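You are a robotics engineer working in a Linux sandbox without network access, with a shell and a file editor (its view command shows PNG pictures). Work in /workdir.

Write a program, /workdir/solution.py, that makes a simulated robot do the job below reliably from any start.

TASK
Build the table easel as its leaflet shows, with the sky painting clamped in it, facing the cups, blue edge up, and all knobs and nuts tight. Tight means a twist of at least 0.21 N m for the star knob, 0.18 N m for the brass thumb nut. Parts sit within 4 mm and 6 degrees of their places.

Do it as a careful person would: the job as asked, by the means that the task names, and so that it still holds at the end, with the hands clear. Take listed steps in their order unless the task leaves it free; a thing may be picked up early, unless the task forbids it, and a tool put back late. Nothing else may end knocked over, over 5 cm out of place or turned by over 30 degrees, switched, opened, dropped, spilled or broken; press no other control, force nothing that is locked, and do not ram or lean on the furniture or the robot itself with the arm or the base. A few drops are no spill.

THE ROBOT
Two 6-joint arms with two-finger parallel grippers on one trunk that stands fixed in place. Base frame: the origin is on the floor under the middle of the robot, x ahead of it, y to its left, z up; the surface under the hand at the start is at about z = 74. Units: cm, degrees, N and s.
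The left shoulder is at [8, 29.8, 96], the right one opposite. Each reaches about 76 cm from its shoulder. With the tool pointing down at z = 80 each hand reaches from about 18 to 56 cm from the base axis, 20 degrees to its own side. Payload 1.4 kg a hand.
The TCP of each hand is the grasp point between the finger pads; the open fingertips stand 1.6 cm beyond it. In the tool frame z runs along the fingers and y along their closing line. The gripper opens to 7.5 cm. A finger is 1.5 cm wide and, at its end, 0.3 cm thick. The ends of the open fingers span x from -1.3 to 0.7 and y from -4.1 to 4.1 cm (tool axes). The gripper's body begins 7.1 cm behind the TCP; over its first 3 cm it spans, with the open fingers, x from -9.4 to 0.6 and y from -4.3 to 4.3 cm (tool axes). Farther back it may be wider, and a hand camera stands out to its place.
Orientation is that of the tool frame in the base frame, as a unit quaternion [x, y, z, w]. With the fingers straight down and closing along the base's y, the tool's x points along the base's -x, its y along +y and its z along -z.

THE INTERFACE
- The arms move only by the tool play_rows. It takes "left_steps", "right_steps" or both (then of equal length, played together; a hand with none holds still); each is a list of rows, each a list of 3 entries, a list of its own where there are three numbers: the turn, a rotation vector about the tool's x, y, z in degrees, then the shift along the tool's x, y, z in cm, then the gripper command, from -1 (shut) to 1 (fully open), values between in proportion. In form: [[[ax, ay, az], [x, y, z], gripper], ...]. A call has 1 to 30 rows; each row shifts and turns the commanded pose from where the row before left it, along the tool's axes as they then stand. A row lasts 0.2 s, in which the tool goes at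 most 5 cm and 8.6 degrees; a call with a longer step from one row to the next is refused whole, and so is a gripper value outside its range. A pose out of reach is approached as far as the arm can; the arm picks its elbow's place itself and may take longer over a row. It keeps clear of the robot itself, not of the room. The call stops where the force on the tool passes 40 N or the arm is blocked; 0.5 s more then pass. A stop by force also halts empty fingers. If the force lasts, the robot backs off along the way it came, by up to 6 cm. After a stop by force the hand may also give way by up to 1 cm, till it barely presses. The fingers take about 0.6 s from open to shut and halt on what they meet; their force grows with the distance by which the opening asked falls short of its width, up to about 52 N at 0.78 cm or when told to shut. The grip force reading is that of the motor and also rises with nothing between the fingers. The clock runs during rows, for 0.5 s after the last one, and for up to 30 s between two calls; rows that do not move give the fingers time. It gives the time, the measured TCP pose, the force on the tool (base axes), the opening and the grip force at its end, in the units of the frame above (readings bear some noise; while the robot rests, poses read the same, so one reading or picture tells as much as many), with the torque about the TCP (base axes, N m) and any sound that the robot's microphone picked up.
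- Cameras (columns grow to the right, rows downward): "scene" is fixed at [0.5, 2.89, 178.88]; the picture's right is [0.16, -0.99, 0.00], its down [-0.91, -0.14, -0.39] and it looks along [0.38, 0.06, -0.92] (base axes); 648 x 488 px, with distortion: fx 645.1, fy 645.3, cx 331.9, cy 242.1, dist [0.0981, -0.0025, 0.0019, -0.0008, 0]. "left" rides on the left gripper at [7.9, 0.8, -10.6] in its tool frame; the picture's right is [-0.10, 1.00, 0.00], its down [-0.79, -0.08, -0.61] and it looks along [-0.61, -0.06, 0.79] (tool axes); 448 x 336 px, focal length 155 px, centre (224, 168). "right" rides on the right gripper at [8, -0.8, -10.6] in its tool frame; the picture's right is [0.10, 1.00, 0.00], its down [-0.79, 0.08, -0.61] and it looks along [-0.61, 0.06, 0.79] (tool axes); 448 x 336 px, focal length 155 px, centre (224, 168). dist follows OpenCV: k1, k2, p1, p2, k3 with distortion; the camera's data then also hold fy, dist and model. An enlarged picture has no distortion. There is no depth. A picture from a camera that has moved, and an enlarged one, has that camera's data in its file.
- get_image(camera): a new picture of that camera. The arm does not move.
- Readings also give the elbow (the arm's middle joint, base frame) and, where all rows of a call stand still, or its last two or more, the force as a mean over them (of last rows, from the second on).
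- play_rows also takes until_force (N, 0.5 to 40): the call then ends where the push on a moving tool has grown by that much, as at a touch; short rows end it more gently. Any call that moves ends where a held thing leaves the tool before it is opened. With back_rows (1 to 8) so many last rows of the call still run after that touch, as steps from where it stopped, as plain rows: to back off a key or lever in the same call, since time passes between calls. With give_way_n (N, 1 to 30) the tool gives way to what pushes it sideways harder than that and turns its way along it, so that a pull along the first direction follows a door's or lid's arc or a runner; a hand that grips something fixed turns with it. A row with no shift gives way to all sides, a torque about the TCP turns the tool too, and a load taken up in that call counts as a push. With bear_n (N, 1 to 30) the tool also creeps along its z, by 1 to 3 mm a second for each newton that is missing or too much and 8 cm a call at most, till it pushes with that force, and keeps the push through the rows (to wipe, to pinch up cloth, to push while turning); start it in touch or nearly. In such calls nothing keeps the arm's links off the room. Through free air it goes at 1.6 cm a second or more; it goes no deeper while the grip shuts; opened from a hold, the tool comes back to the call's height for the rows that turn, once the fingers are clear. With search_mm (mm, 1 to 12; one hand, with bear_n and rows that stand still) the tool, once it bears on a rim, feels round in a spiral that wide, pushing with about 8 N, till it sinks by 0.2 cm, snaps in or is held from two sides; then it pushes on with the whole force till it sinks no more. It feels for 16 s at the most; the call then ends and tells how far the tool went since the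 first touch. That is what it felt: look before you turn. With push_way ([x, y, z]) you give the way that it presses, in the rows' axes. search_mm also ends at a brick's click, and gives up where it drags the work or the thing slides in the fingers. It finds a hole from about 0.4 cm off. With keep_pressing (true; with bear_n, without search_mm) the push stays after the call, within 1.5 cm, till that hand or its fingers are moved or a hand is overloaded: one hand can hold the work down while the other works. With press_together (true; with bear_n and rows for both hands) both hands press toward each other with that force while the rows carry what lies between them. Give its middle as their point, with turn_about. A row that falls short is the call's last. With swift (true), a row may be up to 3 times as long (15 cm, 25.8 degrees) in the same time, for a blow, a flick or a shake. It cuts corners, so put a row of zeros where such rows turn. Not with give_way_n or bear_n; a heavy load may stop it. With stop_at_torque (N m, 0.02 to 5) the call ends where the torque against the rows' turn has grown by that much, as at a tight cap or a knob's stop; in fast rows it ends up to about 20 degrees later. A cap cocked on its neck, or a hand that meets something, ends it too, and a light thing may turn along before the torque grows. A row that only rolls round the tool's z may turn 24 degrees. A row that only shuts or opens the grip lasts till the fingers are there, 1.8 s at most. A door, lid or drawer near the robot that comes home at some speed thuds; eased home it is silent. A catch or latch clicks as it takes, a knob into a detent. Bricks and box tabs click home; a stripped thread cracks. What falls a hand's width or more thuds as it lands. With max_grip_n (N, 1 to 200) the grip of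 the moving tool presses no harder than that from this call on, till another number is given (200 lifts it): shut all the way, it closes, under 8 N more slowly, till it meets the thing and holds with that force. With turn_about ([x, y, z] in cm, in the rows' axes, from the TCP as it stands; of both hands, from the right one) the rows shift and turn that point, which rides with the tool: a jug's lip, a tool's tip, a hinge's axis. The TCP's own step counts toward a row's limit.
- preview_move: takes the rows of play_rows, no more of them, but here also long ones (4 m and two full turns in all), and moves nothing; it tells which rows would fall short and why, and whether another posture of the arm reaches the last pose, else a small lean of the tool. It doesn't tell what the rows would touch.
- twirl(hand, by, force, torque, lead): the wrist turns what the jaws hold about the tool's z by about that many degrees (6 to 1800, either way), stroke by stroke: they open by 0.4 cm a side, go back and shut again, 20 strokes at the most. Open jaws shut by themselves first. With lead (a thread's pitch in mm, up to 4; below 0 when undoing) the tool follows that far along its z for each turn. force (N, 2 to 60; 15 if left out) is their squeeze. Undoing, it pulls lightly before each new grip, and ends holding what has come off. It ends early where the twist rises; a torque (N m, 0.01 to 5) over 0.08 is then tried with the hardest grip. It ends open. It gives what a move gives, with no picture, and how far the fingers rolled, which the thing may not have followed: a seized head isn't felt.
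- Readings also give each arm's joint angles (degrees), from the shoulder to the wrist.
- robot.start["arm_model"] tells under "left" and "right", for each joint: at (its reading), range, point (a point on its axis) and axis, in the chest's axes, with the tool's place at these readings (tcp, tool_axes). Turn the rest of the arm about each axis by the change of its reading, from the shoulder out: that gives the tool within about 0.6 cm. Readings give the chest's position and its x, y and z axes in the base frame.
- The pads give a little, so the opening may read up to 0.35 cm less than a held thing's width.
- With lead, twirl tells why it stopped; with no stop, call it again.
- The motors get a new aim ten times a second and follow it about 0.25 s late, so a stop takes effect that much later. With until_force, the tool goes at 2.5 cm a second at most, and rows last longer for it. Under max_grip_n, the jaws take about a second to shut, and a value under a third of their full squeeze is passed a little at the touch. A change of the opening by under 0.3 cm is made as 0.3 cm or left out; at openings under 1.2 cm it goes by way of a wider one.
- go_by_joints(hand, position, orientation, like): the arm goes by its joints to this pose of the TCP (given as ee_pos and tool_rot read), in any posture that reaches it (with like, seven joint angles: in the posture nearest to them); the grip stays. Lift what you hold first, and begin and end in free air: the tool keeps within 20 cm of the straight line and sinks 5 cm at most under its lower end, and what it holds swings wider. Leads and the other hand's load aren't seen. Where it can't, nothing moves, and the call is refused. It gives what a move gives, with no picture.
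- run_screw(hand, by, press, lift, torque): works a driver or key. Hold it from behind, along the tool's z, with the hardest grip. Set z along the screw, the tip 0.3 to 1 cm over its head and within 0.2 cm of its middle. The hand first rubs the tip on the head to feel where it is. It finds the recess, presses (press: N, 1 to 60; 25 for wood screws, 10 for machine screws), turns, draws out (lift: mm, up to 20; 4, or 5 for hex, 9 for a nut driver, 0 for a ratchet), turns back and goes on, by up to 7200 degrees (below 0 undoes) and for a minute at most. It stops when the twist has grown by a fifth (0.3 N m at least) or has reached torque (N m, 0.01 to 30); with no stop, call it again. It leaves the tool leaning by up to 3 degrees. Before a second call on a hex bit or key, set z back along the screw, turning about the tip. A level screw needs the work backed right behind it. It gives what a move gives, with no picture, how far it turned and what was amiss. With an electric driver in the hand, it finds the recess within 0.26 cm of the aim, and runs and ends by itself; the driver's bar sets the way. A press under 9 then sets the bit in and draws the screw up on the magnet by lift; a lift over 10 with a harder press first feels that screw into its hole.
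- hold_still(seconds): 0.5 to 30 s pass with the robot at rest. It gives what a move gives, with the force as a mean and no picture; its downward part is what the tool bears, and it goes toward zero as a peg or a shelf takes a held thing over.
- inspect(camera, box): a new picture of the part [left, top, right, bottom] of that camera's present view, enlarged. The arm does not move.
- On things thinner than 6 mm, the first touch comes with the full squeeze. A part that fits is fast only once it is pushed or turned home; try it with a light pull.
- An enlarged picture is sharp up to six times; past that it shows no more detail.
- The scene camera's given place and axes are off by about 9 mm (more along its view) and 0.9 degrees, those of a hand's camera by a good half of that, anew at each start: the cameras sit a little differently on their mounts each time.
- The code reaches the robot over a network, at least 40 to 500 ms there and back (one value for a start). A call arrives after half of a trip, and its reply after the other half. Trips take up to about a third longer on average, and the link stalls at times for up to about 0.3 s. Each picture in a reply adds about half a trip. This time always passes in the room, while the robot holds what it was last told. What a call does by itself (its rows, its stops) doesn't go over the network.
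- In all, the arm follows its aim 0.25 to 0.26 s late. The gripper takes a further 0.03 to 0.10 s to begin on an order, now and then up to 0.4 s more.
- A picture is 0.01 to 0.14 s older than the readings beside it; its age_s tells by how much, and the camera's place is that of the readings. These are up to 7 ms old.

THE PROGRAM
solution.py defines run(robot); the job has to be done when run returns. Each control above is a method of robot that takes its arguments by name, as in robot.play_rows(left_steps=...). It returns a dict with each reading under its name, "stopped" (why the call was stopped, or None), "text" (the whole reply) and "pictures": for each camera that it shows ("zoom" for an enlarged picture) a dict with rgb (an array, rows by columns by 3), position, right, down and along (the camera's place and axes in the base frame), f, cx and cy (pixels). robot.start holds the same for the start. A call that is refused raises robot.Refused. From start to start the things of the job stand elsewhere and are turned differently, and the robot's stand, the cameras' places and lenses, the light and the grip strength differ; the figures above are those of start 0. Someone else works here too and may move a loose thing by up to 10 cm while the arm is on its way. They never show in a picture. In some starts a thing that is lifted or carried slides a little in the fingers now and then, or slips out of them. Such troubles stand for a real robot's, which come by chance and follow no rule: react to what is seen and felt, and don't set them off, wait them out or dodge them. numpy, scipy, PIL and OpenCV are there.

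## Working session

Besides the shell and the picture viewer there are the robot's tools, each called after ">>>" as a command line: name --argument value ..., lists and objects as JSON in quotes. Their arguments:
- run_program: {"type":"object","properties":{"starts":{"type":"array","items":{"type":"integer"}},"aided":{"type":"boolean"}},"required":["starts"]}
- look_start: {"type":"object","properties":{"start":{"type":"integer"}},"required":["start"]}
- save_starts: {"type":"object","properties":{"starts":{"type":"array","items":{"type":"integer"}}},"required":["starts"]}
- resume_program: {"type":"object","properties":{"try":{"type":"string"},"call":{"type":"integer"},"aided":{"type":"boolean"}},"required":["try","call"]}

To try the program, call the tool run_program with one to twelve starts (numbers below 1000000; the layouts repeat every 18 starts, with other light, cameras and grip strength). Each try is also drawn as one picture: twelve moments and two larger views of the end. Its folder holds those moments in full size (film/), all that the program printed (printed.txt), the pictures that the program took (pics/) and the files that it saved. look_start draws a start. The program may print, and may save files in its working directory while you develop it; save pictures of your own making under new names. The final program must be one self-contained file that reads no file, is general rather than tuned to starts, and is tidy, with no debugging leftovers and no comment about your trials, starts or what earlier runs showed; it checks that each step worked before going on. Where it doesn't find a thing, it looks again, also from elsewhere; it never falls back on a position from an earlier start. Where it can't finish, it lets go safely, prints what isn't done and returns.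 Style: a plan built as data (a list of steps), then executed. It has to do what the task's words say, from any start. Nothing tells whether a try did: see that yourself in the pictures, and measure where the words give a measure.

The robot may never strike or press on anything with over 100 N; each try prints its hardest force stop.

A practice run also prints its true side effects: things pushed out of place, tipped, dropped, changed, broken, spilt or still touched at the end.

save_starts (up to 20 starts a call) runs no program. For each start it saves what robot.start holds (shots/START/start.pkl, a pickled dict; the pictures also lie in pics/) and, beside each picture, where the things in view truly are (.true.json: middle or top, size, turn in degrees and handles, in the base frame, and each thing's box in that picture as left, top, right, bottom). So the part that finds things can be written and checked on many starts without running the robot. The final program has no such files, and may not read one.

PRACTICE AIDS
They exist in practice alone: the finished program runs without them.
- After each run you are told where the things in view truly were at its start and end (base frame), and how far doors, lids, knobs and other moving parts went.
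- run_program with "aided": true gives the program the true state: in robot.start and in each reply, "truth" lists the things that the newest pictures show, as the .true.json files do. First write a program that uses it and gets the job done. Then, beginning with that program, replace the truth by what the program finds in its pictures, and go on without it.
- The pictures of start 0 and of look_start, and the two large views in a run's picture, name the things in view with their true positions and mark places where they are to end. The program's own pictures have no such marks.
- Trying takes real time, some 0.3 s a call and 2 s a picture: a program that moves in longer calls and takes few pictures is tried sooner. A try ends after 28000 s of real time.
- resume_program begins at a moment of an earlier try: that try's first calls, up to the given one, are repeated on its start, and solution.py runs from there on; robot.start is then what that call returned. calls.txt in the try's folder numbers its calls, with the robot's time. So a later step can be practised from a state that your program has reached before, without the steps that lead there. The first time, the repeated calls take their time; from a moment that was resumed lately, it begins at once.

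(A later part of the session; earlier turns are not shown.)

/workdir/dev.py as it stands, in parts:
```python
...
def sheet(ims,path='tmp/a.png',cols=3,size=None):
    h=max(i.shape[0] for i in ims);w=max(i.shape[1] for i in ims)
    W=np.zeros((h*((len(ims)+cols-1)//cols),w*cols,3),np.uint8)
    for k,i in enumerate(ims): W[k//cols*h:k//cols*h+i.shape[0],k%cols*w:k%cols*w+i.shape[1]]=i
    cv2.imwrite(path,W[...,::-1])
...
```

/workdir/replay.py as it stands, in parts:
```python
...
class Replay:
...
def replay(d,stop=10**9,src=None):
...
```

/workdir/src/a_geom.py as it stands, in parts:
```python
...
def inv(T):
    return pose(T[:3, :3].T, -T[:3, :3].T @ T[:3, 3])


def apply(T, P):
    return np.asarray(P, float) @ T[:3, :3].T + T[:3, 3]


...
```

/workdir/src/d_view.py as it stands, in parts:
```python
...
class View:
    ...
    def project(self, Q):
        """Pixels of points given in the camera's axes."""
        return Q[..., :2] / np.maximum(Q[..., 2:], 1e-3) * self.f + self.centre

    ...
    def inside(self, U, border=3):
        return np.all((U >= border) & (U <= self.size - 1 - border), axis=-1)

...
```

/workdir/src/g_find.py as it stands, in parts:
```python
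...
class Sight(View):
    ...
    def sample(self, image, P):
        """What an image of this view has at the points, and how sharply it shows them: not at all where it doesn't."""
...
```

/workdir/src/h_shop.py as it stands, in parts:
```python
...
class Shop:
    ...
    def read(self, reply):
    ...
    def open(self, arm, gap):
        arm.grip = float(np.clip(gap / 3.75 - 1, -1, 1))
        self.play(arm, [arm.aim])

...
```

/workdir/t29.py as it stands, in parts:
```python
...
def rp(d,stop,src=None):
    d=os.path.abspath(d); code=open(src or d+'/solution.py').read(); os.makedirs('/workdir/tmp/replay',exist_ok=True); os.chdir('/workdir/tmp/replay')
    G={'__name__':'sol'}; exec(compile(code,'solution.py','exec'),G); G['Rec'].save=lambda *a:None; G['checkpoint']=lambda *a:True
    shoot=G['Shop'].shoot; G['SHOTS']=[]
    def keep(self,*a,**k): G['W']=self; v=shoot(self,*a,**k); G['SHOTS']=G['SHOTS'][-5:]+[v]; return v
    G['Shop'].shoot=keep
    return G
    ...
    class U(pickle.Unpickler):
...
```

```bash
cd /workdir && cat src/g_find.py src/i_scout.py
```

```text
# ---------------------------------------------------------------- finding things in pictures

# Tints are the logarithms of red / green, blue / green and green, less those of the mat: the usual ones and their spread.
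MAT = [((0, 0, 0), (0.035, 0.05, 0.8))]
PALE_WOOD = [((0.28, -0.12, 0.05), (0.07, 0.1, 0.35))]
DARK_WOOD = [((0.32, -0.06, -0.5), (0.1, 0.1, 0.4))]
BRASS = [((0.3, -0.65, -0.3), (0.12, 0.25, 0.5)), ((0.12, -0.1, 0.35), (0.06, 0.2, 0.15))]
BLACK = [((0.11, 0.11, -0.75), (0.06, 0.07, 0.4))]
STEEL = [((0.105, 0.1, -0.1), (0.04, 0.05, 0.8))]
WHITE = [((0.12, 0.11, 0.25), (0.05, 0.07, 0.3)), ((0.14, 0.09, 0.5), (0.08, 0.1, 0.2))]
Face = collections.namedtuple("Face", "tint height length width holes")
FACES = {"base": Face(PALE_WOOD, BOARD, 25, 14.5, [(x, STUD_Y, BOARD + 0.4) for x in both(STUD_X)]),
         "beam": Face(DARK_WOOD, BEAM, 24, 4, []),
         "ledge": Face(PALE_WOOD, LEDGE, 21, 5.6, [(x, LEDGE_Y + 0.3, LEDGE) for x in both(POST_X)]),
         "clamp": Face(DARK_WOOD, 2.3, 15, 5.8, [(x, CLAMP_Y + 0.3, 2.3) for x in both(POST_X)]),
         "upright": Face(PALE_WOOD, 1.8, 1.8, 23.6, [(0, -0.9, CROSS_HOLE)]),
         "rail": Face(PALE_WOOD, 1.2, 13.6, 2.4, []),
         "painting": Face(WHITE, 13.8, 18, 1.8, []),
         "cup": Face(STEEL, 3.0, 4.2, 4.2, []),
         "knob": Face(BLACK, 1.4, 3, 3, []),
         "nut": Face(BRASS, 1.4, 2.6, 2.6, []),
         "peg": Face(STEEL, 4.7, 1.3, 1.3, [])}
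REST = {kind: np.eye(4) for kind in FACES} | {"upright": shift(0, -11.8, 0.9) @ turn(X, -90)}
HOLDER = 0.8
CELL = 0.4
AREA = np.stack(np.meshgrid(np.arange(10, 80, CELL), np.arange(-50, 62, CELL), indexing="ij"), -1)


def likeness(tints, usual):
    return np.max([np.exp(-0.5 * np.square((tints - np.float32(mean)) / np.float32(spread)).sum(-1)) for mean, spread in usual], 0)


class Sight(View):
    """A view that is kept for later, with its camera and the robot fixed as they stood."""

    def __init__(self, view, robot):
        self.__dict__.update(view.__dict__, camera=Body("camera", None, view.camera.T), charts={})
        self.robot = [body if body.shape is STAND else Body("robot", body.shape, body.T) for body in robot
                      if body.kind != "lens" or body.parent is not view.camera.parent]
        self.blind = self.cover(self.robot)
        levels = np.log(cv2.GaussianBlur(self.rgb, (0, 0), 0.8).astype(np.float32) + 6)
        self.tints = np.dstack([levels[..., 0] - levels[..., 1], levels[..., 2] - levels[..., 1], levels[..., 1]])
        green = self.tints[::3, ::3][(self.tints[::3, ::3] * (1, 1, -1) < (-0.05, -0.01, -4.3)).all(-1)]
        self.tints -= np.median(green, 0) if len(green) > 200 else np.float32((-0.12, -0.1, 5.2))
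        self.mat = likeness(self.tints, MAT)

    def cover(self, bodies):
        """The pixels in which these bodies hide the table, and a rim round them."""
        U = np.stack(np.meshgrid(*(np.arange(2, n, 4) for n in self.size)), -1)
        hidden = self.hidden(self.ground(U, TABLE).reshape(-1, 3), bodies).reshape(U.shape[:2])
        return cv2.resize(cv2.dilate(hidden.astype(np.uint8), np.ones((3, 3))), tuple(self.size), interpolation=cv2.INTER_NEAREST) > 0

    def sample(self, image, P):
        """What an image of this view has at the points, and how sharply it shows them: not at all where it doesn't."""
        Q = apply(inv(self.camera.T), P)
        U = self.project(Q)
        u, v = np.moveaxis(np.clip(U + 0.5, 0, self.size - 1).astype(int), -1, 0)
        sharp = np.minimum(self.f[0] * Q[..., 2] / (Q * Q).sum(-1), 4.5) ** 2
        return image[v, u], sharp * (self.inside(U, 1) & (Q[..., 2] > 2) & ~self.blind[v, u])


def mean_over(sights, images, P, unseen):
    total, weight = unseen, 1.0
    for sight, image in zip(sights, images):
        values, sharp = sight.sample(image, P)
        total, weight = total + values * sharp, weight + sharp
    return total / weight


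def level(z, grid=AREA):
    return np.dstack([grid, np.full(grid.shape[:2], TABLE + z)])


def candidates(kind, sights, others):
    """Poses on the table at which a patch of the right size and tint lies, the likeliest first, with their scores."""
    face = FACES[kind]
    chart = mean_over(sights, [likeness(sight.tints, face.tint) for sight in sights], level(face.height), 0.25)
    if others:
        taken = distances(level(1.0).reshape(-1, 3), others) < 0.2
        chart[taken.reshape(chart.shape)] = 0.0
    mats = [sight.mat for sight in sights]
    chart *= 1 - mean_over(sights, mats, level(face.height), 0.2)
    bare = mean_over(sights, mats, level(0), 0.2).astype(np.float32)
    n = math.ceil(math.hypot(face.length, face.width) / 2 / CELL) + 8
    offsets = np.stack(np.meshgrid(*[np.arange(-n, n + 1) * CELL] * 2, indexing="ij"), -1)
    yaws = [0] if face.length == face.width else range(0, 180, 3)
    scores = []
    for yaw in yaws:
        off = np.abs(offsets @ turn(Z, yaw)[:2, :2])
        out = np.linalg.norm(off, axis=2) - face.width / 2 if len(yaws) == 1 else (off - (face.length / 2, face.width / 2)).max(2)
        inner, rim = np.clip(0.5 - out / CELL, 0, 1), np.clip(1.5 - np.abs(out - 0.8) / CELL, 0, 1)
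        round_about = (np.abs(out - 1.8) < 1.2).astype(float)
        contrast = cv2.filter2D(chart.astype(np.float32), -1, inner / inner.sum() - 0.8 * rim / rim.sum())
        scores.append(contrast * np.minimum(1, cv2.filter2D(bare, -1, round_about / round_about.sum()) / 0.35))
    best, way = np.max(scores, 0), np.argmax(scores, 0)
    peaks = np.argwhere((best == cv2.dilate(best, np.ones((7, 7)))) & (best > 0.1))
    peaks = sorted(map(tuple, peaks), key=lambda peak: -best[peak])
    return [(best[peak], on_table(*AREA[peak], yaws[way[peak]])) for peak in peaks]


def blueness(sights, T):
    """How much bluer a painting at T is in front near its top than near its foot."""
    P = apply(T, [(x, -0.9, z) for z in (11.5, 3.5) for x in (-6, -3, 0, 3, 6)])
    facing = [sight for sight in sights if apply(inv(T), sight.camera.T[:3, 3])[1] < -4]
    blue = mean_over(facing, [sight.tints[..., 1] for sight in facing], P, np.zeros(len(P)))
    return float(np.median(blue[:5]) - np.median(blue[5:]))


def try_at(body, riders, T, sights, others, rng):
    """Fit the body, with what rides on it, to the sights that show it best, beginning at T. Returns its support."""
    body.local = T
    P = apply(T, body.shape.cloud(3.0))
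    best = sorted(((sight.sample(sight.blind, P)[1].mean(), k) for k, sight in enumerate(sights)), reverse=True)[:5]
    shown = [sights[k] for sharp, k in best if sharp > 0.2]
    wide = np.clip(np.ptp(body.shape.corners, axis=0).max() / 12, 0.4, 1.2)
    alone = len({tuple(sight.camera.T[:3, 3]) for sight in sights}) == 1
    fit(shown, [body] + riders, {body: play((2 * alone, 2 * alone, 2), (wide, wide, alone))}, others + riders, rng=rng)
    each = np.array([(0, 0)] + [sight.support(part, others + riders + [body]) for sight in shown for part in [body] + riders])
    rest = shift(z=body.perch) @ REST[body.kind]
    found = body.local @ inv(rest)
    body.local = on_table(*(T @ inv(rest) if alone else found)[:2, 3], heading(found)) @ rest
    return each[:, 0] @ each[:, 1] / (each[:, 1].sum() + 10)


def find(body, riders, sights, others, rng, near=None):
    """Search the sights for the body and leave it at its likeliest place. Returns how good a find that is."""
    found = candidates(body.kind, sights, others)
    found = [(score, T) for score, T in found if near is None or gap_between(near, T)[0] < 26][:10]
    best, face = (0.0, body.local), FACES[body.kind]
    for score, T in found:
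        if 0.85 + score / 3 < best[0]:
            break
        for yaw in (0, 180) if face.holes or body.kind == "painting" else (0,):
            merit = try_at(body, riders, T @ turn(Z, yaw) @ shift(z=body.perch) @ REST[body.kind], sights, others, rng) + score / 3
            if face.holes and not riders:
                tints = [sight.sample(sight.tints, apply(body.T, face.holes)) for sight in sights]
                merit -= 0.15 * sum(likeness(tint, face.tint) @ sharp for tint, sharp in tints) / (1 + sum(sharp.sum() for _, sharp in tints))
            if body.kind == "painting":
                merit += np.clip(blueness(sights, body.T), -0.3, 0.3) - 0.3
            if clearance(apply(body.T, body.shape.cloud(1.0)), others, floor=0) < -0.4:
                merit = 0.0
            note("try", body.kind, round(float(score), 2), round(float(merit), 2), fmt(body.T))
            best = max(best, (merit, body.local), key=lambda item: item[0])
    body.local = best[1]
    return best[0]


def opened(mask, size):
    """The mask without what is narrower than the size."""
    return binary_opening(mask, np.ones((size, size)))


class Clutter:
    """All on the table that is neither mat nor a known thing, as high as the sights leave room for; what is narrow is low."""

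    GRID = np.stack(np.meshgrid(np.arange(10.0, 95), np.arange(-70.0, 66), indexing="ij"), -1)
    TOP = 28

    def __init__(self, sights, things):
        mats = [cv2.erode((sight.mat > 0.3).astype(np.uint8), np.ones((2, 2))) for sight in sights]
        strange = [(mat == 0) & ~sight.cover(things) for sight, mat in zip(sights, mats)]
        clear = np.array([mean_over(sights, mats, level(z + 0.4, self.GRID), 0.0) > 0.12 for z in range(self.TOP)])
        known = distances(level(1.0, self.GRID).reshape(-1, 3), things).reshape(clear[0].shape) < 1.2
        bare = opened(mean_over(sights, mats, level(0, self.GRID), 0.0) + known > 0.4, 3).astype(np.uint8)
        patch = max(cv2.findContours(bare, cv2.RETR_EXTERNAL, cv2.CHAIN_APPROX_SIMPLE)[0], key=cv2.contourArea)
        self.table = cv2.fillConvexPoly(np.zeros_like(bare), cv2.convexHull(patch), 1)
        odd = opened((mean_over(sights, strange, level(0.4, self.GRID), 0.0) > 0.5) & ~clear[0] & ~known & (cv2.erode(self.table, None) > 0), 2)
        filled = odd & ~np.maximum.accumulate(clear, 0)
        filled[5:] &= cv2.dilate(opened(odd, 7).astype(np.uint8), np.ones((7, 7))) > 0
        self.filled = np.moveaxis(filled, 0, -1)
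        self.room = distance_transform_edt(~np.pad(self.filled, ((0, 0), (0, 0), (0, 5)))) - 0.7
        self.corners = box_corners(np.r_[self.GRID[0, 0], TABLE], np.r_[self.GRID[-1, -1], TABLE + self.TOP])

    def distance(self, P):
        return map_coordinates(self.room, (P - self.corners[0] - (0, 0, 0.4)).T, order=1, mode="nearest")

    def bears(self, P):
        """Whether the table lies under the points."""
        return map_coordinates(self.table, (P - self.corners[0]).T[:2], order=0) > 0


# ---------------------------------------------------------------- taking stock of the table

TILES = [box_corners((x, y, TABLE), (x + 32, y + 35, TABLE + 4)) for x in (13, 45) for y in (-45, -10, 25)]
TOURS = ((((31, 45, 96), 0, -10), ((33, 30, 95), -75, 5), ((42, 22, 97), -10, 15), ((31, 3, 95), 60, -10), ((38, 2, 96), -40, 10)),
         (((32, 38, 98), 60, 0), ((45, 38, 100), -30, 20), ((31, 16, 97), -80, -10), ((46, 8, 100), -15, 20), ((30, 20, 96), 0, -12)))
WATCHES = np.array([tool_at((0, 0, 0), yaw, pitch) for yaw in range(-150, 151, 15) for pitch in (-25, -10, 5, 20)])
GAZES = unit([(0, -0.55, 1), (-0.6, -0.4, 1), (0.6, -0.4, 1)])
KIT = ("base", "beam", "ledge", "clamp", "upright", "upright", "rail", "painting", "cup", "cup", "knob", "knob", "nut", "nut", "peg", "peg")
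SURE, LIKELY = 0.8, 0.62


class Scout(Shop):
    """Finds the parts, and finds them again when they have been moved."""

    def __init__(self, robot):
        super().__init__(robot)
        self.parts = [Body(kind, SHAPES[kind], np.eye(4)) for kind in KIT]
        self.base, self.clutter = self.parts[0], None
        self.parts[KIT.index("painting")].perch = HOLDER

    def park(self, arm):
        home = forward(arm.side, (90 * SIDE[arm.side], 0, 82, 75, 0, 0))
        if gap_between(arm.reading, home)[0] > 8:
            self.travel(arm, home)

    def watch(self, arm, point):
        """Post the other hand where its camera sees the point from another side than this arm's does, if it can."""
        other, eye = self.other(arm), arm.camera.T[:3, 3]
        rays = WATCHES[:, :3, :3] @ other.camera.local[:3, :3] @ GAZES.T
        posts = [(abs(ray @ unit(point - eye)) + far / 50, shift(*(point - far * ray - T[:3, :3] @ other.camera.local[:3, 3])) @ T)
                 for T, some in zip(WATCHES, rays) for ray in some.T for far in (20, 25, 31, 38)]
        costs = np.array([cost for cost, _ in posts]) + strain(other, np.array([[T] for _, T in posts])) / 25
        round_about = point + 1.4 * np.array([X, Y, -X, -Y, Z]) + 0.3 * Z
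        screens = [body for body in self.obstacles(other, [arm.load]) if isinstance(body.shape, Shape)]
        for k in np.argsort(costs)[:min(400, np.isfinite(costs).sum())]:
            T, q = posts[k][1], other.joints_for(posts[k][1], 1)
            eye = (T @ other.camera.local)[:3, 3]
            if slack(q) > 3 and other.room([q], other.gap, self.obstacles(other), floor=TABLE + 1) > 2.7 and sum(np.any(
                    [body.shape.hides(apply(inv(body.T), eye), apply(inv(body.T), round_about), 0.05) for body in screens], 0)) < 2:
                note("watch", round(costs[k], 2), fmt(T), eye - point)
                self.travel(other, T)
                self.look(other)
                other.watching = True
                return

    def search(self, parts, sights, least, doubt):
        """Search the sights for those of the parts that are not known, and tell whether any was found."""
        known, failed = len(self.things), set()
        for part in parts:
            if part not in self.things and part.kind not in failed:
                merit = find(part, [], sights, self.things, self.rng)
                note("find", part.kind, round(float(merit), 2), fmt(part.T))
                if merit < least:
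                    failed.add(part.kind)
                else:
                    self.things.append(part)
                    self.doubt.reset(part, doubt)
        return len(self.things) > known

    def keep(self, views, marks=()):
        self.study(views, self.things + list(marks))
        return [Sight(view, [body for body in self.screens() if body.kind in ("robot", "lens")]) for view in views]

    def tour(self, stations):
        """Pictures of the table from the scene camera and from above; yields those of each place."""
        for arm in self.arms:
            self.park(arm)
        yield [self.shoot(None, tile) for tile in TILES]
        for arm in self.arms:
            k = SIDE[arm.side]
            for (x, y, z), yaw, pitch in stations if arm.load is None else ():
                T = tool_at((x, k * y, z), k * yaw, pitch)
                q = arm.joints_for(T)
                if slack(q) > 1 and arm.room([q], arm.gap, self.obstacles(arm)) > 2.2:
                    self.travel(arm, T)
                    yield [self.shoot(arm)]
            self.park(arm)

    def review(self, album):
        """Go through the pictures again, to learn the robot's errors afresh from all that is known by now."""
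        now, sights = self.reply, []
        self.distrust()
        for thing in self.things:
            self.doubt.reset(thing, LYING * (1, 0.3, 0.3))
        self.doubt.widen_together({thing: play(0, (2, 2, 0)) for thing in self.things})
        for arm in self.arms:
            self.study([view for _, views in album for view in views if view.camera is arm.camera], arm.fingers)
        for reply, views in album:
            self.read(reply)
            self.study(views, self.things)
        for reply, views in album:
            self.read(reply)
            sights += self.keep(views, self.fixtures[:1])
        self.read(now)
        return sights

    def survey(self):
        """Find all the parts, and map what else is on the table."""
        album = []
        for stations in TOURS:
            for views in self.tour(stations):
                album.append((self.reply, views))
                if self.search(self.parts[:8], self.keep(views), 0.92, LYING * (3, 2, 2)):
                    self.study(views, self.things)
            sights, self.things = self.review(album), []
            for least in (SURE, LIKELY):
                if self.search(self.parts, sights, least, LYING):
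                    sights = self.review(album)
            if len(self.things) == len(self.parts):
                self.clutter = Clutter(sights, self.things)
                self.fixtures[1:] = [Body("clutter", self.clutter, np.eye(4))]
                return
        raise Trouble("not found: " + ", ".join(part.kind for part in self.parts if part not in self.things))

    def find_again(self, body):
        """Look for a thing that has been moved, from more and more places."""
        was, sights = body.local, []
        riders = [thing for thing in self.things if body in thing.chain()[1:]]
        others = [thing for thing in self.things if body not in thing.chain() and thing.chain()[-1].kind != "tool"]
        for stations, least in zip(TOURS, (SURE, LIKELY)):
            for views in self.tour(stations):
                sights += self.keep(views)
                merit = find(body, riders, sights, others, self.rng, was)
                note("again", body.kind, round(float(merit), 2), fmt(body.T), fmt(was))
                if merit > least:
                    return self.doubt.reset(body, LYING * (1.5, 0.5, 0.5))
                body.local = was
        raise Trouble("the %s is nowhere to be seen" % body.kind)
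```

```bash
cd /workdir && cat replay.py t29.py dbg.py wrap.py dev.py; ls runs/035_start66 | head -20; ls runs/035_start66/pics | head -30
```

```text
"""python -i replay.py RUNDIR [script]: runs the try's own solution.py (or the given one) against the logged replies"""
import sys,os,pickle,cv2
class End(BaseException): pass
class Replay:
    Refused=type('Refused',(Exception,),{})
    def __init__(s,d,stop=10**9):
        s.f=open(d+'/replies.pkl','rb'); s.n=-1; s.stop=stop; s.start=s.next('start')
    def next(s,name):
        s.n+=1
        if s.n>s.stop: raise End()
        try: n,k,r=pickle.load(s.f)
        except EOFError: raise End()
        if n!=name: print('diverged at',s.n,n,name); raise End()
        for p in r['pictures'].values(): p['rgb']=cv2.imdecode(p['rgb'],1)
        return r
    def __getattr__(s,name): return lambda **k: s.next(name)
def replay(d,stop=10**9,src=None):
    d=os.path.abspath(d); code=open(src or d+'/solution.py').read(); os.makedirs('/workdir/tmp/replay',exist_ok=True); os.chdir('/workdir/tmp/replay')
    G={}; exec(compile(code,'solution.py','exec'),G); G['Rec'].save=lambda *a:None; G['checkpoint']=lambda *a:None
    init=G['Shop'].__init__
    def spy(self,robot): G['W']=self; init(self,robot)
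    G['Shop'].__init__=spy
    shoot=G['Shop'].shoot; G['SHOTS']=[]
    def keep(self,*a,**k): G['W']=self; v=shoot(self,*a,**k); G['SHOTS']=G['SHOTS'][-5:]+[v]; return v
    G['Shop'].shoot=keep
    try: G['run'](Replay(d,stop))
    except End: pass
    os.chdir('/workdir'); return G
import sys
sys.argv=sys.argv
from replay import *
import numpy as np
def rp(d,stop,src=None):
    d=os.path.abspath(d); code=open(src or d+'/solution.py').read(); os.makedirs('/workdir/tmp/replay',exist_ok=True); os.chdir('/workdir/tmp/replay')
    G={'__name__':'sol'}; exec(compile(code,'solution.py','exec'),G); G['Rec'].save=lambda *a:None; G['checkpoint']=lambda *a:True
    shoot=G['Shop'].shoot; G['SHOTS']=[]
    def keep(self,*a,**k): G['W']=self; v=shoot(self,*a,**k); G['SHOTS']=G['SHOTS'][-5:]+[v]; return v
    G['Shop'].shoot=keep
    return G
import pickle,builtins
def load(G,d,k,robot):
    builtins._G=G
    class U(pickle.Unpickler):
        def persistent_load(self,k): return robot if k=='robot' else G['SHAPES'][k]
    return U(open('%s/state_%d.pkl'%(d,k),'rb')).load()
def resume(run,k,stop,src=None,patch=None):
    """replay run from step k till call stop"""
    d='/workdir/runs/'+run; G=rp(d,stop,src); R=Replay(d,10**9)
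    import re; n0=int(re.search(r'#(\d+)',open(d+'/log.txt').read())[1]); R.n=n0
    c,w=load(G,d,k,R)
    while R.n<c: pickle.load(R.f); R.n+=1
    R.stop=stop; G['_C'][0]=c; G['W']=w
    if patch: patch(G)
    try:
        for step in G['PLAN'][k:]: G['attempt'](w,step)
    except End: pass
    os.chdir('/workdir'); return G
if __name__=='__main__':
    exec(open('/workdir/dev.py').read())
    ims=[]
    for run,stop in (('034_start54',35),('034_start56',34),('034_start62',34),('034_start63',34)):
        G=resume(run,1,stop); w=G['W']
        for v in G['SHOTS'][-2:]:
            arm=w.arms[0] if w.arms[0].reading[1,3]<45 else w.arms[1]
            im=draw(v,arm.fingers,w.screens(),2 if v.size[0]<500 else 1.4)
            ims.append(im)
        print(run,[ (a.side,fmt(inv(a.mount)@a.camera.local)) if 0 else untwist(inv(a.mount)@a.camera.local) for a in w.arms])
    sheet(ims[:2]+ims[2:8:2]+ims[3:4],cols=2)
import pickle, time as _time, traceback
_LOG = open("log.txt", "w"); _N = [0]; _T0 = _time.time(); _NOW = [0]
np.set_printoptions(precision=2, suppress=True, linewidth=200)
def say(*a):
    print("%4.0f #%d" % (_NOW[0], _C[0]), *a, file=_LOG, flush=True)
def _draw(view, bodies, screens):
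    im = view.rgb.copy()
    for b in bodies:
        P, D = view.visible(b, screens)
        if len(P) == 0: continue
        U, N, _, Q = view.normals(b.T, P, D); o, w = view.edges_near(U, N, 2)
        for u, oo, ww in zip(U, o, w):
            cv2.circle(im, (int(u[0] * 16), int(u[1] * 16)), 10, (0, 255, 255) if ww > 0 and abs(oo) < 1 else (255, 0, 0), -1, cv2.LINE_AA, 4)
    return im
def note(what, *a):
    if what == "play":
        side, n, options, r = a; _NOW[0] = r["time"]
        extra = " | ".join(l for l in r["text"].split("\n") if l and not l.startswith(("time", "left_", "right_", "chest", "truth", "left joints", "right joints")))[:300]
        say("  play", side[0], n, options or "", np.array(r[side + "_ee_pos"]), "F", r[side + "_wrist_force"], "M", r[side + "_torque"], "gap", r[side + "_finger_gap"], extra)
    elif what == "study":
        views, shares, shop = a; _N[0] += 1
        say("  study", _N[0], " ".join("%s %.2f/%d" % (b.kind, s, n) for b, (s, n) in shares.items()))
        scr = shop.screens(); ims = [_draw(v, list(shares), scr) for v in views]
        h = max(i.shape[0] for i in ims)
        cv2.imwrite("v%03d.jpg" % _N[0], np.hstack([np.pad(i, ((0, h - len(i)), (0, 0), (0, 0))) for i in ims])[..., ::-1])
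    elif what != "try":
        say(what, *a)
NAMES = {'easel base': 'base', 'foot beam': 'beam', 'star knob': 'knob', 'easel upright': 'upright', 'ledge peg': 'peg', 'canvas ledge': 'ledge', 'sky painting': 'painting', 'top clamp': 'clamp', 'head rail': 'rail', 'brass thumb nut': 'nut', 'dipper cup': 'cup'}
def truth_pose(t):
    T = on_table(t['centre'][0], t['centre'][1], t['yaw'])
    if t['name'] == 'easel upright': T = T @ shift(0, -13.1, .9) @ turn(X, -90)
    if t['name'] == 'sky painting': T = T @ shift(z=.8)
    return T
def fmt(T):
    return "%s %s" % (T[:3, 3].round(2), np.degrees(log3(T[:3, :3])).round(1))
class Rec:
    """logs replies so that a run can be replayed offline"""
    def __init__(self, robot):
        self.robot, self.start, self.Refused = robot, robot.start, robot.Refused
        self.f = open("replies.pkl", "wb"); self.save("start", {}, robot.start)
    def save(self, name, k, r):
        r = dict(r); r["pictures"] = {c: dict(p, rgb=cv2.imencode(".png", p["rgb"])[1]) for c, p in (r.get("pictures") or {}).items()}
        pickle.dump((name, k, r), self.f); self.f.flush()
    def __getattr__(self, name):
        def call(**k):
            r = getattr(self.robot, name)(**k); self.save(name, k, r); _C[0] += 1; return r
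        return call
_C = [0]
import sys, types, os
def _expose():
    m = sys.modules.setdefault(__name__, types.ModuleType(__name__)); m.__dict__.update(globals())
class _P(pickle.Pickler):
    def persistent_id(self, o):
        if isinstance(o, Shape):
            return next((k for k, s in SHAPES.items() if s is o), None)
        return "robot" if isinstance(o, Rec) else None
    def reducer_override(self, o):
        if isinstance(o, type) and globals().get(o.__name__) is o: return (eval, ("__import__('builtins')._G[%r]" % o.__name__,))
        return NotImplemented
RESUME = None; UPTO = 99
def checkpoint(w, k, step):
    if RESUME and k < RESUME[1] or k > UPTO: return False
    _P(open("state_%s.pkl" % k, "wb")).dump((_C[0], w)); say("STEP", k, *step[:1], step[1] if len(step) > 1 and isinstance(step[1], str) else "", "cpu %.0f real %.0f" % (_time.process_time(), _time.time() - _T0))
    return True
def begin(robot):
    return restore(robot, "/workdir/runs/%s/state_%d.pkl" % RESUME) if RESUME else Builder(Rec(robot))
def restore(robot, path):
    import builtins; builtins._G = globals()
    rec = Rec(robot)
    class U(pickle.Unpickler):
        def persistent_load(self, k): return rec if k == "robot" else SHAPES[k]
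    _C[0], w = U(open(path, "rb")).load()
    return w
def truths(w, kind):
    return [(t["centre"], t["yaw"], t["tilt"]) for t in w.reply.get("truth", []) if NAMES.get(t["name"]) in (kind, "base")]
_run = run
def run(robot):
    try: _run(robot)
    except Exception: say(traceback.format_exc()); print(traceback.format_exc()[-400:])
    say("END cpu %.0f real %.0f" % (_time.process_time(), _time.time() - _T0))
import pickle,glob,json,sys,time
for f in sorted(glob.glob('/workdir/src/[a-y]_*.py')): exec(compile(open(f).read(),f,'exec'))
np.set_printoptions(precision=2,suppress=True,linewidth=170)
def draw(view,bodies,screens=None,scale=1,gamma=1):
    im=cv2.resize((255*(view.rgb/255)**gamma).astype(np.uint8),None,fx=scale,fy=scale,interpolation=cv2.INTER_CUBIC)
    for b in bodies:
        P,D=view.visible(b,screens if screens is not None else bodies,spacing=3.0/min(scale,1.5))
        if len(P)==0: continue
        U,N,_,Q=view.normals(b.T,P,D); o,w=view.edges_near(U,N,2)
        for u,oo,ww in zip(U,o,w):
            p=((u+.5)*scale-.5)*16
            cv2.circle(im,(int(p[0]),int(p[1])),14,(0,255,255) if ww>0 and abs(oo)<1 else (255,0,0),-1,cv2.LINE_AA,4)
    return im
def sheet(ims,path='tmp/a.png',cols=3,size=None):
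    h=max(i.shape[0] for i in ims);w=max(i.shape[1] for i in ims)
    W=np.zeros((h*((len(ims)+cols-1)//cols),w*cols,3),np.uint8)
    for k,i in enumerate(ims): W[k//cols*h:k//cols*h+i.shape[0],k%cols*w:k%cols*w+i.shape[1]]=i
    cv2.imwrite(path,W[...,::-1])
def shift_search(view,bodies,screens,R=60,step=1):
    US=[];NS=[]
    for b in bodies:
        P,D=view.visible(b,screens,spacing=6)
        if len(P): U,N,_,Q=view.normals(b.T,P,D); US.append(U);NS.append(N)
    if not US: return None,0
    U=np.vstack(US);N=np.vstack(NS)
    k=np.random.default_rng(0).permutation(len(U))[:200];U=U[k];N=N[k]
    g=np.stack(np.meshgrid(np.arange(-R,R+1,step),np.arange(-R,R+1,step)),-1).reshape(-1,2)
    S=view.response(U[:,None]+g[None],N); S=(S/(S+5)).mean(0)
    d=g[S.argmax()]; c=U.mean(0)
    a,b=unit(view.rays(c+d)),unit(view.rays(c))
    T=view.camera.T.copy(); T[:3,:3]=exp3(np.cross(a,b))@T[:3,:3]; view.camera.place(T)
    return d,S.max()
NAMES={'easel base':'base','foot beam':'beam','star knob':'knob','easel upright':'upright','ledge peg':'peg','canvas ledge':'ledge','sky painting':'painting','top clamp':'clamp','head rail':'rail','brass thumb nut':'nut','dipper cup':'cup'}
def truth_pose(t):
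    T=on_table(t['centre'][0],t['centre'][1],t['yaw'])
    if t['name']=='easel upright': T=T@shift(0,-13.1,.9)@turn(X,-90)
    if t['name']=='sky painting': T=T@shift(z=.8)
    return T
def start_truth(s):
    T={}
    for c in ['scene','left','right']:
        for t in json.load(open(f'/workdir/shots/{s%18}/pics/000_{c}.true.json'))['things']: T[(t['name'],tuple(t['centre']))]=t
    return [Body(NAMES[t['name']],SHAPES[NAMES[t['name']]],truth_pose(t)) for t in T.values()]
def read_pose(r,h): return pose(Rotation.from_quat(r[h+'_tool_rot']).as_matrix(),r[h+'_ee_pos'])
def plot(xs,ys,xr=None,yr=None,size=(220,220),title='',colors=None,line=False):
    xs,ys=np.asarray(xs,float),np.asarray(ys,float); xr=xr or (xs.min(),xs.max()); yr=yr or (ys.min(),ys.max())
    im=np.full((size[1],size[0],3),255,np.uint8); f=lambda x,y:(int((x-xr[0])/(xr[1]-xr[0]+1e-9)*(size[0]-1)),int((yr[1]-y)/(yr[1]-yr[0]+1e-9)*(size[1]-1)))
    cv2.line(im,f(xr[0],0),f(xr[1],0),(180,180,180)); cv2.line(im,f(0,yr[0]),f(0,yr[1]),(180,180,180)); cv2.rectangle(im,(0,0),(size[0]-1,size[1]-1),(0,0,0))
    for i,(x,y) in enumerate(zip(xs,ys)):
        cv2.circle(im,f(x,y),2,colors[i] if colors is not None else (0,0,200),-1)
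        if line and i: cv2.line(im,f(xs[i-1],ys[i-1]),f(x,y),(0,0,200))
    cv2.putText(im,'%s x%.3g..%.3g y%.3g..%.3g'%((title,)+tuple(xr)+tuple(yr)),(3,12),0,0.36,(0,0,0)); return im
calls.txt
film
film.png
log.txt
pics
printed.txt
replies.pkl
solution.py
state_0.pkl
v001.jpg
v002.jpg
v003.jpg
v004.jpg
v005.jpg
v006.jpg
v007.jpg
v008.jpg
v009.jpg
v010.jpg
v011.jpg
000_left.json
000_left.png
000_right.json
000_right.png
000_scene.json
000_scene.png
004_zoom.json
004_zoom.png
005_zoom.json
005_zoom.png
006_zoom.json
006_zoom.png
007_zoom.json
007_zoom.png
008_zoom.json
008_zoom.png
009_zoom.json
009_zoom.png
012_left.json
012_left.png
014_left.json
014_left.png
017_left.json
017_left.png
019_left.json
019_left.png
022_left.json
022_left.png
026_right.json
026_right.png
```

```bash
cd /workdir && cat > t30.py <<'E'
from replay import *
import numpy as np
exec(open('/workdir/dev.py').read())
G=replay('runs/035_start66',30); w=G['W']
import traceback
E
cat > t30.py <<'E'
from t29 import *
exec(open('/workdir/dev.py').read())
d='/workdir/runs/035_start66'; G=rp(d,30); R=Replay(d,30)
KEEP={}
rev=G['Scout'].review
def review(self,album):
    KEEP['s']=rev(self,album); KEEP['w']=self; return KEEP['s']
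G['Scout'].review=review
try: G['run'](R)
except End: pass
os.chdir('/workdir')
S=KEEP['s']; w=KEEP['w']
ims=[]
for s in S:
    for p in ((60,-1.5,76.5),(58.2,4.4,76.5)):
        Q=apply(inv(s.camera.T),np.array([p])); U=s.project(Q)[0]
        if s.inside(U[None],1)[0] and Q[0,2]>2:
            r=int(s.f[0]*4/Q[0,2])+2; u,v=U.astype(int)
            c=np.pad(s.rgb,((r,r),(r,r),(0,0)))[v:v+2*r,u:u+2*r]
            ims.append(cv2.resize(c,(160,160),interpolation=cv2.INTER_CUBIC))
            t,sh=s.sample(s.tints,np.array([[p[0],p[1],78.7]])); print(len(ims),t,sh)
sheet(ims,cols=8)
for sc,T in G['candidates']('peg',S,w.things)[:25]: print(round(sc,2),T[:2,3])
E
python t30.py
```

```text
1 [[0.15 0.11 0.1 ]] [20.25]
2 [[0.13 0.1  0.1 ]] [20.25]
3 [[0.13 0.1  0.11]] [20.25]
4 [[ 0.07  0.04 -0.04]] [2.52]
5 [[ 0.08  0.04 -0.01]] [3.32]
6 [[ 0.05  0.06 -1.36]] [0.]
7 [[ 0.05  0.08 -1.34]] [0.]
8 [[ 0.08  0.04 -0.04]] [8.86]
9 [[ 0.09  0.05 -0.06]] [0.]
10 [[ 0.1   0.07 -0.15]] [8.48]
11 [[ 0.06  0.05 -0.21]] [10.34]
12 [[ 0.07  0.08 -1.16]] [0.]
13 [[ 0.1   0.07 -0.19]] [13.88]
14 [[0.17 0.07 0.37]] [2.66]
15 [[ 0.12  0.29 -0.18]] [2.12]
16 [[ 0.07  0.13 -1.27]] [0.]
17 [[ 0.15  0.07 -1.65]] [0.]
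18 [[ 0.06  0.09 -1.29]] [0.]
19 [[0.16 0.06 0.41]] [9.27]
20 [[ 0.1   0.07 -0.14]] [8.51]
21 [[ 0.1   0.07 -0.15]] [8.32]
22 [[0.11 0.06 0.02]] [12.7]
23 [[ 0.13  0.   -1.01]] [0.]
0.49 [16.8 41.6]
0.46 [16.8 44.4]
0.44 [16.8  6. ]
0.43 [16. 52.]
0.43 [16.8  9.6]
0.43 [16.8 49.6]
0.4 [ 16.4 -17.2]
0.39 [16.8 -6.4]
0.39 [ 16.8 -42.4]
0.39 [ 16.8 -10.8]
0.38 [60.  -1.6]
0.37 [17.2 12. ]
0.37 [19.2 55.2]
0.36 [ 16.8 -13.2]
0.36 [16.8 37.6]
0.36 [ 16.4 -35.2]
0.36 [ 16.4 -20. ]
0.35 [16.8 -4.4]
0.35 [58.   4.4]
0.34 [ 16.4 -44.8]
0.33 [ 16.8 -48. ]
0.33 [ 16.8 -39.6]
0.33 [16.8 20. ]
0.32 [27.2 55.2]
0.32 [25.6 55.2]
```

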